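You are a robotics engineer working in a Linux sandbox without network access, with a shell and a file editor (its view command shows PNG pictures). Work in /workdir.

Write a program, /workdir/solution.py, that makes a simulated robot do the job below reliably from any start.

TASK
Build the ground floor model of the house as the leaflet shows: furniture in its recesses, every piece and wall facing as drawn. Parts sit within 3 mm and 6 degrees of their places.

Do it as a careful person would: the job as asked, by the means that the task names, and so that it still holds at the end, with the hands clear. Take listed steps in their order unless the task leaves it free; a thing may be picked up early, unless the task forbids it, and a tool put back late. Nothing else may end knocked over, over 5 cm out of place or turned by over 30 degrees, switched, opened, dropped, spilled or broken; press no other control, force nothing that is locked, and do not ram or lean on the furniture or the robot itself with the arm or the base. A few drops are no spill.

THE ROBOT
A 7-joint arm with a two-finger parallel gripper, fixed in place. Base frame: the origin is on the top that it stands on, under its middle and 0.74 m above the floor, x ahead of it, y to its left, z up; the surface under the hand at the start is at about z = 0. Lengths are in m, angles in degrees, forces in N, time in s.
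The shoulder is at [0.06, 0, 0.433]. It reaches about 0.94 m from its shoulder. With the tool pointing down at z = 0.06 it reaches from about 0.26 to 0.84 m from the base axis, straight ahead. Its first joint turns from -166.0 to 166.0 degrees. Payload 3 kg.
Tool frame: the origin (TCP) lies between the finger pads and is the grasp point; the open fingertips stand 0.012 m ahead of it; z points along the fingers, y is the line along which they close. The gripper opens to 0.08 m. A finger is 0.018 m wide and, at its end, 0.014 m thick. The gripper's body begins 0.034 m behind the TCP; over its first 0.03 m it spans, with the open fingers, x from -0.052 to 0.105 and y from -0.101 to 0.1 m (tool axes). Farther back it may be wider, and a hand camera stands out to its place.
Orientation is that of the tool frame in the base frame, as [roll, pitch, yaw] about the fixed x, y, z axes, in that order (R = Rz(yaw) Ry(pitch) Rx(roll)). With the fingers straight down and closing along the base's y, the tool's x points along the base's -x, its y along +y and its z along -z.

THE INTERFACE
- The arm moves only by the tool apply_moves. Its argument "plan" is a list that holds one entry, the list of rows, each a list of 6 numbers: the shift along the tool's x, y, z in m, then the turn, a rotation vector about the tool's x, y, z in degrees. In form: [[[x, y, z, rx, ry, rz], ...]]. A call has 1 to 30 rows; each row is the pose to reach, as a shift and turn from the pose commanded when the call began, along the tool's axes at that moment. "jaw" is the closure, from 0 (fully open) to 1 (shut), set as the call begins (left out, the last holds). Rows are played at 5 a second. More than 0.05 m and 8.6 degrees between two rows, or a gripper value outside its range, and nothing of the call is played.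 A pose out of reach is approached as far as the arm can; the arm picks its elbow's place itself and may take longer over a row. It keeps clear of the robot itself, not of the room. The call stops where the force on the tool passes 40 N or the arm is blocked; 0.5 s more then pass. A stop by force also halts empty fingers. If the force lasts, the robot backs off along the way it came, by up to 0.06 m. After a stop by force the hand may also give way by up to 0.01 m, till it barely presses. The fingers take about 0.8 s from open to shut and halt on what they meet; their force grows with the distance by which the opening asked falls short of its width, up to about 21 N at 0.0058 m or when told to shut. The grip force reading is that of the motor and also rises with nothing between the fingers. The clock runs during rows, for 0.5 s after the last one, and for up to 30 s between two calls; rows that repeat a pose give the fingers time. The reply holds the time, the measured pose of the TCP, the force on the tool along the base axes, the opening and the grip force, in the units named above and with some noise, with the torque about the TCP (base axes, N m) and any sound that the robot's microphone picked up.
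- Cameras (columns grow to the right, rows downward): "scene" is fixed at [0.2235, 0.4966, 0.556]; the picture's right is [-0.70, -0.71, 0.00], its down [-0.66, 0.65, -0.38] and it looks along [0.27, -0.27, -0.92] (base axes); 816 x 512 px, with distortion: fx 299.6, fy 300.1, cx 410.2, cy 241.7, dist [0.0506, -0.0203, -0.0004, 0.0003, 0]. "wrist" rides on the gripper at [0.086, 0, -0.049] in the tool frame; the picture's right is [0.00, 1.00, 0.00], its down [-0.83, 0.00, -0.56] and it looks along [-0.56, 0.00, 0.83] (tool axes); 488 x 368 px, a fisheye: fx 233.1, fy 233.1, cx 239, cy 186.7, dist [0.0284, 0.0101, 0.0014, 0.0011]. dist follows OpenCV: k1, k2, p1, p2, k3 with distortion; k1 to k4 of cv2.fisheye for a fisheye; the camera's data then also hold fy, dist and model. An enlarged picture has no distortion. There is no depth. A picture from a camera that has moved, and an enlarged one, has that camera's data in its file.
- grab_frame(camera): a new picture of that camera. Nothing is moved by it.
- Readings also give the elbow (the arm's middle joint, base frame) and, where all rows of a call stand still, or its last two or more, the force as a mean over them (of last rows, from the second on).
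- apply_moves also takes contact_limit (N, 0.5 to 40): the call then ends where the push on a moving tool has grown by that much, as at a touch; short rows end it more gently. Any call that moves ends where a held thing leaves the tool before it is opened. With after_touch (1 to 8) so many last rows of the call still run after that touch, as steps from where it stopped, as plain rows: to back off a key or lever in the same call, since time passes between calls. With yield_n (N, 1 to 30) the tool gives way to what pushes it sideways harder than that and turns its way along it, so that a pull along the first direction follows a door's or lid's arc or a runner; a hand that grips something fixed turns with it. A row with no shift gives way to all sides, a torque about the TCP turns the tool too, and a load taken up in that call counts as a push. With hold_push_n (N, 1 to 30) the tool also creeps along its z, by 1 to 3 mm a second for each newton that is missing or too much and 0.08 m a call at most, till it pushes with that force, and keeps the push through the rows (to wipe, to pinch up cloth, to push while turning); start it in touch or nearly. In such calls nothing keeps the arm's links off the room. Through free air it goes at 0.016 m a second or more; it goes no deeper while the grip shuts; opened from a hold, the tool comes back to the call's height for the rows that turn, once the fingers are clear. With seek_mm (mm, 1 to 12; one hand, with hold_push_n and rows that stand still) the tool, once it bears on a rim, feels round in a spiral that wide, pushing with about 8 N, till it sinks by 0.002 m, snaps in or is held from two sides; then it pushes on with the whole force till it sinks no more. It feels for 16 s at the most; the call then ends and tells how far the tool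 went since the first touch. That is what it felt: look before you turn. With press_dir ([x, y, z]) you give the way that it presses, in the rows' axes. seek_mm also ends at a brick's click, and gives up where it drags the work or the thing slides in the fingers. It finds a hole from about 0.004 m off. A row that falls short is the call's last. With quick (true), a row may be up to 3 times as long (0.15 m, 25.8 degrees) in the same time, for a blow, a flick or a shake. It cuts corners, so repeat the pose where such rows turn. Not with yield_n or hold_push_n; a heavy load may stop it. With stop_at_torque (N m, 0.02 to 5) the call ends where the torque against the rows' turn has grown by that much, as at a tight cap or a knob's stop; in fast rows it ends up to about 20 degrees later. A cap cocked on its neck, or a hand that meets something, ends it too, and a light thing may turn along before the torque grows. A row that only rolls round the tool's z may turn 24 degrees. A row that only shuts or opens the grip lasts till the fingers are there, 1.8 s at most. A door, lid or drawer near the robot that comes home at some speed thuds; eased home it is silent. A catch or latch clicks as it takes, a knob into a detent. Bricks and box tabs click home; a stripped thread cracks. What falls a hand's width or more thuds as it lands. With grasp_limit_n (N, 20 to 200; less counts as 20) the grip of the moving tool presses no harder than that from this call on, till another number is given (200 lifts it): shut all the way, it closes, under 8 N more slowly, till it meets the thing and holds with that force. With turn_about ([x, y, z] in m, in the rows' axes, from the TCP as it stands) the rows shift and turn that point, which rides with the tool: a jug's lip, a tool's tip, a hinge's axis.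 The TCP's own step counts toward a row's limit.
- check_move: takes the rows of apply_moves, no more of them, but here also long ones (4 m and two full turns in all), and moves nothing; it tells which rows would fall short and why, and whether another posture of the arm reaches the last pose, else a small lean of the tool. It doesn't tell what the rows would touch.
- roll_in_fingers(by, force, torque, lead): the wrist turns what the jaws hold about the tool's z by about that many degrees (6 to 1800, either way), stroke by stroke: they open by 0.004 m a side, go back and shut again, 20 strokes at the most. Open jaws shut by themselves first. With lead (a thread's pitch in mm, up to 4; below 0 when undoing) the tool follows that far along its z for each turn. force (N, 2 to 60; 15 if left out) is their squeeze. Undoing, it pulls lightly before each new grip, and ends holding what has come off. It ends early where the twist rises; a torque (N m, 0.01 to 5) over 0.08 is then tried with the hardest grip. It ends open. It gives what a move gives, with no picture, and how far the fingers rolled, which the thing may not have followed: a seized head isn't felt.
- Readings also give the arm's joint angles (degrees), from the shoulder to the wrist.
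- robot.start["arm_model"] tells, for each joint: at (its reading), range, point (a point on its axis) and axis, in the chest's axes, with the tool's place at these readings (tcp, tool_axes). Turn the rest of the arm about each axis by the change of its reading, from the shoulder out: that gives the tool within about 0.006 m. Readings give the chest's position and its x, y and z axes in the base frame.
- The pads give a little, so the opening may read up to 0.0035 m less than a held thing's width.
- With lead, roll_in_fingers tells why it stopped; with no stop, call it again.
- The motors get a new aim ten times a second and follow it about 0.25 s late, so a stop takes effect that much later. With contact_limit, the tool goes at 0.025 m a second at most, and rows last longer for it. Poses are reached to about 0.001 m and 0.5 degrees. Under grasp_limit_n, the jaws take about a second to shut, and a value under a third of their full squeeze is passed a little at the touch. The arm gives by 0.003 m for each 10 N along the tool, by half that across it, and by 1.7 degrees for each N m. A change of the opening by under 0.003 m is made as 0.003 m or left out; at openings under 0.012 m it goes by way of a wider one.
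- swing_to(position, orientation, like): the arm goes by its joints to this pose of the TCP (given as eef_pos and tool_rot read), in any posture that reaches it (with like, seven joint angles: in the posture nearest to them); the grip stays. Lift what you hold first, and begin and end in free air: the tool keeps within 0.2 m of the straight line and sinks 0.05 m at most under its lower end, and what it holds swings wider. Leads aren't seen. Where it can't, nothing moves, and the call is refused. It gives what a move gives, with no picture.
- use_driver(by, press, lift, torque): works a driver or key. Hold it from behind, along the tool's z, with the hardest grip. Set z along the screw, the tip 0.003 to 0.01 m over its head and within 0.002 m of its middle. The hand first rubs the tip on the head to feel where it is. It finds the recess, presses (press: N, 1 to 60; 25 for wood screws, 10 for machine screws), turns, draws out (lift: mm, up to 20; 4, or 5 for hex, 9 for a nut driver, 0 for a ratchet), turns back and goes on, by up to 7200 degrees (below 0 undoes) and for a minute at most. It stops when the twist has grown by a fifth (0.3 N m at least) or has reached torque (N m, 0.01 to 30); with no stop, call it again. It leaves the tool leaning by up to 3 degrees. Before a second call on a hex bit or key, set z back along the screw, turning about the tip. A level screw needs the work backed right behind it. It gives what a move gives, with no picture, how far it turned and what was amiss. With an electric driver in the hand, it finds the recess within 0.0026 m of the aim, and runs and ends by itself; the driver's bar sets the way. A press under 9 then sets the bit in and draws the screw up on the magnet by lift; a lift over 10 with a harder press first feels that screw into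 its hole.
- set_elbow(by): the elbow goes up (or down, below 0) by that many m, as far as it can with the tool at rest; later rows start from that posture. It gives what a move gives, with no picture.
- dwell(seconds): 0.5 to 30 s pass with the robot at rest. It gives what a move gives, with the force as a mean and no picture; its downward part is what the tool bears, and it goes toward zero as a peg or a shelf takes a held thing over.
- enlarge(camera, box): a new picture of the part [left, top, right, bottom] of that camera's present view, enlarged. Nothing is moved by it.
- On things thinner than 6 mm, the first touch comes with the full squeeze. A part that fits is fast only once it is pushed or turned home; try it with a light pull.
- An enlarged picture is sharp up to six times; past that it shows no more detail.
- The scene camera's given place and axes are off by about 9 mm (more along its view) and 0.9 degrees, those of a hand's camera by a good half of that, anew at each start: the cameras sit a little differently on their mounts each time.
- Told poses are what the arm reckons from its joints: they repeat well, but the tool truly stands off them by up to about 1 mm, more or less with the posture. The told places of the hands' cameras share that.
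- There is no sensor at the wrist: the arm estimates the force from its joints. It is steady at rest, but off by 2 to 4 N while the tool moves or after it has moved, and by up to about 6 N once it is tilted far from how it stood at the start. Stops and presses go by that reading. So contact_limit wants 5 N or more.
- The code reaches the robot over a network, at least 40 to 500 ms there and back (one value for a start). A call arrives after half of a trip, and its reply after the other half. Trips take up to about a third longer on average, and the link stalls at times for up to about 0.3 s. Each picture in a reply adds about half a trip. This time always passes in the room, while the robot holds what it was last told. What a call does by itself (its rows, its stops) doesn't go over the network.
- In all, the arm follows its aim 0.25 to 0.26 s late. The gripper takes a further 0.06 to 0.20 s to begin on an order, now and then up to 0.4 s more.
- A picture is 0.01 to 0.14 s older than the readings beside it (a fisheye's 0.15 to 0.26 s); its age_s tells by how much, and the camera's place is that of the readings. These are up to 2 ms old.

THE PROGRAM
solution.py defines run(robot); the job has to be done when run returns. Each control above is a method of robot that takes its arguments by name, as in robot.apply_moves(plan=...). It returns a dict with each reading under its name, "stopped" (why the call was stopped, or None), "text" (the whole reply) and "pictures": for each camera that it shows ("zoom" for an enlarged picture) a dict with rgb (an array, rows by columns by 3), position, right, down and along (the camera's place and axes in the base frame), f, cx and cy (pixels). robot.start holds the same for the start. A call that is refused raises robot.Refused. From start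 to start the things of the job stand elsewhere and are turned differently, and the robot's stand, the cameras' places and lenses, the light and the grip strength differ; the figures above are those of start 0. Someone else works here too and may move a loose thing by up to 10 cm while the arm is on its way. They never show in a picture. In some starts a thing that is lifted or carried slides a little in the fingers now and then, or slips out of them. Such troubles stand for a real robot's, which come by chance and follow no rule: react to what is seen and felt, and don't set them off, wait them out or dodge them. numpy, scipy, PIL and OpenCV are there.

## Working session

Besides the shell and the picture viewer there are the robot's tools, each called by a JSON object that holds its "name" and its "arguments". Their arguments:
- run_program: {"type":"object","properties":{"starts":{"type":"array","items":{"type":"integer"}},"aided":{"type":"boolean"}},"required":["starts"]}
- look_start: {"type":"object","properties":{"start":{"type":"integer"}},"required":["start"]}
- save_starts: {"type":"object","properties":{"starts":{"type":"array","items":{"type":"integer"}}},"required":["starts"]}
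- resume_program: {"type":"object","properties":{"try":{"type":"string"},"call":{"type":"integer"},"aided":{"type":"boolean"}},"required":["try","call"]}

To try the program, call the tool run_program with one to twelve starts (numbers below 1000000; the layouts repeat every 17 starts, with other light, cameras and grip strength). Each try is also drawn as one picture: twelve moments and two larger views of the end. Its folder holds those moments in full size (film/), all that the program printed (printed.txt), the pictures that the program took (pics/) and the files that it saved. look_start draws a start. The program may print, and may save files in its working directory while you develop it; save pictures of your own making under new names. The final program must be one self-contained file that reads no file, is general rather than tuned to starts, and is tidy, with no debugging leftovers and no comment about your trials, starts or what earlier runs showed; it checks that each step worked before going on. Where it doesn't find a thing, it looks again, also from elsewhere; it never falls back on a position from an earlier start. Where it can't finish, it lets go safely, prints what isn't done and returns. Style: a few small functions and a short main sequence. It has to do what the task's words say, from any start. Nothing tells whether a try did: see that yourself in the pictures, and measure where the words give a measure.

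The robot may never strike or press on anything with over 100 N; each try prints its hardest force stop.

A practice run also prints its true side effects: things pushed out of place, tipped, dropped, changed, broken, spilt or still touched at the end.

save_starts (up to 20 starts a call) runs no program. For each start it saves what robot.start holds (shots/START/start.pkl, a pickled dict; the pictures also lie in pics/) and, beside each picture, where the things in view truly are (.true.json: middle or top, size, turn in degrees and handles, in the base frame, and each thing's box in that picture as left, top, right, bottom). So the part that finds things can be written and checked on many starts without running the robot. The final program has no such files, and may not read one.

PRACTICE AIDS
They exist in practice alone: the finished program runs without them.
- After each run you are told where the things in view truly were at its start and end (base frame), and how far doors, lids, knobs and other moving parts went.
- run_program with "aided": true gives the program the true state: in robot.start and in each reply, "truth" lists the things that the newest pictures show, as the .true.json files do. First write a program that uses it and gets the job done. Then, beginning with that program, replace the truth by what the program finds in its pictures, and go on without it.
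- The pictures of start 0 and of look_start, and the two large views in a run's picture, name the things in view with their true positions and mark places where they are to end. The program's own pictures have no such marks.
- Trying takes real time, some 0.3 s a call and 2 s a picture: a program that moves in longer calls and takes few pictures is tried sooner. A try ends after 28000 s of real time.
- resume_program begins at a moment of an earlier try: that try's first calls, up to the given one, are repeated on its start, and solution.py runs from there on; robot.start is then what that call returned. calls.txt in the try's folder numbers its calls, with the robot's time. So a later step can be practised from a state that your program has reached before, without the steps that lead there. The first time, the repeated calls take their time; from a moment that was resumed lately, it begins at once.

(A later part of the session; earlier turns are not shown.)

```bash
cd /workdir && cmp solution.py dev/final_v4.py && echo same && cat dev/chk.py && python3 dev/chk.py <<'EOF'
102:433 259 9 93;509 262 43 93;441 259 43 93;357 255 43 93;474 280 46 -177;438 159 46 -177;429 358 46 -177;403 209 29 -87;493 213 31 -87;374 274 43 92;377 322 31 93;471 340 40 92
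104:378 322 9 -6;371 246 43 -6;378 314 43 -6;387 398 43 -6;394 278 46 84;279 333 46 84;478 312 46 84;334 360 29 174;324 269 31 174;402 378 43 -6;450 368 31 -6;453 273 40 -6
105:524 83 9 49;581 33 43 49;530 78 43 49;467 134 43 49;569 70 46 139;458 8 46 139;590 159 46 138;468 69 29 48;536 9 31 -131;492 135 43 48;528 167 31 49;608 114 40 48
100:287 401 9 -176;281 477 43 -176;286 409 43 -176;292 325 43 -176;264 441 46 -86;386 408 46 -86;187 394 46 -86;337 371 29 4;331 462 31 4;273 342 43 -176;225 344 31 -176;205 437 40 -176
101:479 293 9 89;555 291 43 89;487 293 43 88;403 295 43 89;521 312 46 179;476 193 46 179;482 393 46 179;445 246 29 -91;536 244 31 -91;422 312 43 89;427 360 31 89;523 371 40 89
107:265 413 9 -86;189 407 43 -86;257 412 43 -86;341 418 43 -86;225 390 46 4;258 512 46 4;272 313 46 4;294 463 29 94;204 457 31 94;324 399 43 -86;322 351 31 -86;229 331 40 -86
108:497 292 9 78;572 276 43 78;505 290 43 78;423 307 43 78;542 302 46 168;476 194 46 168;518 390 46 168;455 251 29 78;544 233 31 -102;444 321 43 78;460 367 31 78;555 361 40 78
109:370 288 9 -89;295 286 43 -89;363 287 43 -89;447 289 43 -89;329 266 46 1;369 387 46 1;373 188 46 1;403 336 29 -89;312 334 31 91;428 271 43 -89;425 222 31 -89;330 208 40 -89
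111:424 240 9 3;429 164 43 3;425 232 43 3;421 316 43 3;447 199 46 93;325 235 46 93;525 245 46 93;375 271 29 -177;380 180 31 -177;439 299 43 3;487 296 31 3;505 202 40 3
112:467 317 9 -179;465 393 43 -179;466 325 43 -179;468 241 43 -179;446 359 46 -89;567 319 46 -89;367 315 46 -89;515 285 29 -179;513 376 31 1;450 259 43 -179;402 264 31 -179;387 358 40 -179
114:459 304 9 -2;455 229 43 -2;458 297 43 -2;461 381 43 -2;477 262 46 88;358 308 46 88;559 302 46 88;412 339 29 -2;409 248 31 178;479 362 43 -2;526 355 31 -2;536 260 40 -2
115:452 279 9 -4;446 203 43 -4;451 271 43 -4;457 354 43 -4;468 235 46 86;352 286 46 86;552 271 46 86;406 315 29 -5;400 225 31 176;474 336 43 -4;521 327 31 -4;527 231 40 -4
EOF
```

```text
same
import sys; sys.path.insert(0,'/workdir/dev')
from sol import *
N=['front door wall','spine wall','lounge wall','kitchen wall','patio door wall','gable wall','table','kitchen','cabinet','sofa','staircase']
for line in sys.stdin:
    s,rest=line.split(':'); v=np.array([[float(x) for x in p.split()] for p in rest.split(';')])
    B=frame((*v[0,:2]*MM,0),(0,0,v[0,3])); out=[]
    for n,r in zip(N,v[1:]):
        P=B@PLACES[n]; m=apply(P,SHAPES[n].middle)*1000; k=180 if n in SYMMETRIC else 360
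        out.append((norm(m-r[:3]),abs((heading_of(P)+180*(n=='kitchen')-r[3]+k/2)%k-k/2),n))
    print(s,'worst %.1f mm (%s), %.0f deg'%(max(out)[0],max(out)[2],max(o[1] for o in out)))
102 worst 1.5 mm (kitchen), 1 deg
104 worst 1.4 mm (staircase), 0 deg
105 worst 1.4 mm (sofa), 1 deg
100 worst 1.1 mm (sofa), 0 deg
101 worst 1.3 mm (patio door wall), 1 deg
107 worst 1.1 mm (sofa), 0 deg
108 worst 1.6 mm (sofa), 0 deg
109 worst 1.6 mm (sofa), 0 deg
111 worst 1.2 mm (gable wall), 0 deg
112 worst 1.5 mm (sofa), 0 deg
114 worst 1.8 mm (front door wall), 0 deg
115 worst 1.2 mm (kitchen wall), 1 deg
```

```bash
cd /workdir && ls runs | tail -15 && wc -l solution.py && ls runs/040_start114 && cat runs/040_start114/printed.txt && grep -n -i -E "open\(|pickle|truth|start [0-9]|trial|debug|TODO" solution.py | head
```

```text
039_start15
039_start3
039_start8
040_start100
040_start101
040_start102
040_start104
040_start105
040_start107
040_start108
040_start109
040_start111
040_start112
040_start114
040_start115
1578 solution.py
calls.txt
film
film.png
pics
printed.txt
solution.py
sofa: the arm was stopped on its way
sofa: it has slipped out of the fingers
cabinet: the hand is empty
cabinet: it has slipped out of the fingers
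front door wall: the arm was stopped on its way
front door wall: it has slipped out of the fingers
front door wall: the arm was stopped on its way
front door wall: it has slipped out of the fingers
The ground floor is built.
1545:    while todo := bench.missing():
1546:        name = bench.held or todo[0]
```

View /workdir/runs/040_start114/film.png

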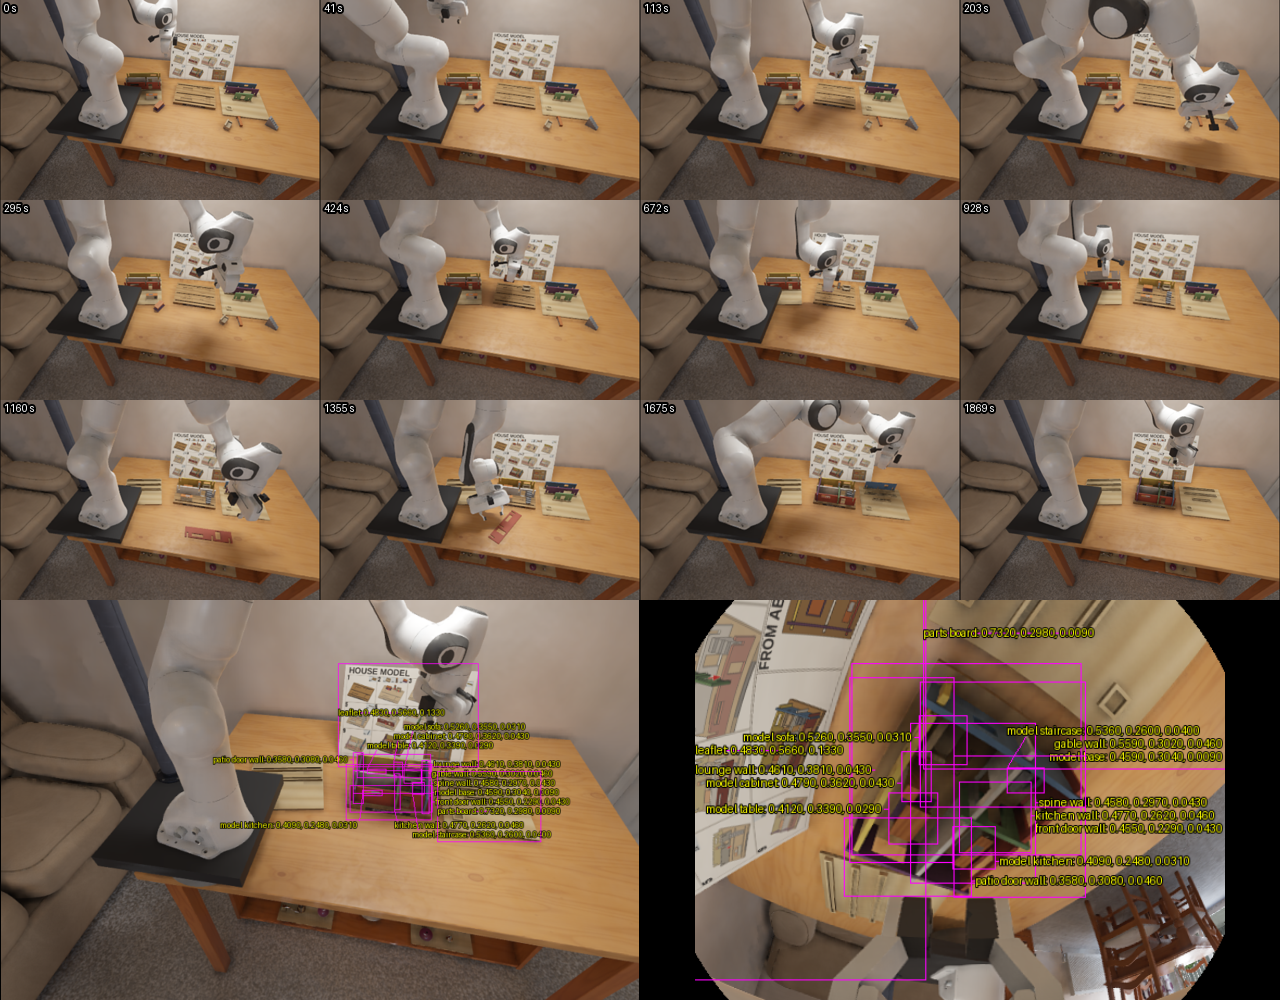

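```bash
cd /workdir && for d in runs/040_start*; do echo "== $d"; cat $d/printed.txt; cmp $d/solution.py solution.py; done
```

```text
== runs/040_start100
The ground floor is built.
== runs/040_start101
cabinet: it has moved
The ground floor is built.
== runs/040_start102
The ground floor is built.
== runs/040_start104
The ground floor is built.
== runs/040_start105
sofa: it does not go in
The ground floor is built.
== runs/040_start107
The ground floor is built.
== runs/040_start108
The ground floor is built.
== runs/040_start109
cabinet: it does not go in
staircase: it could not be picked up
The ground floor is built.
== runs/040_start111
The ground floor is built.
== runs/040_start112
The ground floor is built.
== runs/040_start114
sofa: the arm was stopped on its way
sofa: it has slipped out of the fingers
cabinet: the hand is empty
cabinet: it has slipped out of the fingers
front door wall: the arm was stopped on its way
front door wall: it has slipped out of the fingers
front door wall: the arm was stopped on its way
front door wall: it has slipped out of the fingers
The ground floor is built.
== runs/040_start115
The ground floor is built.
```

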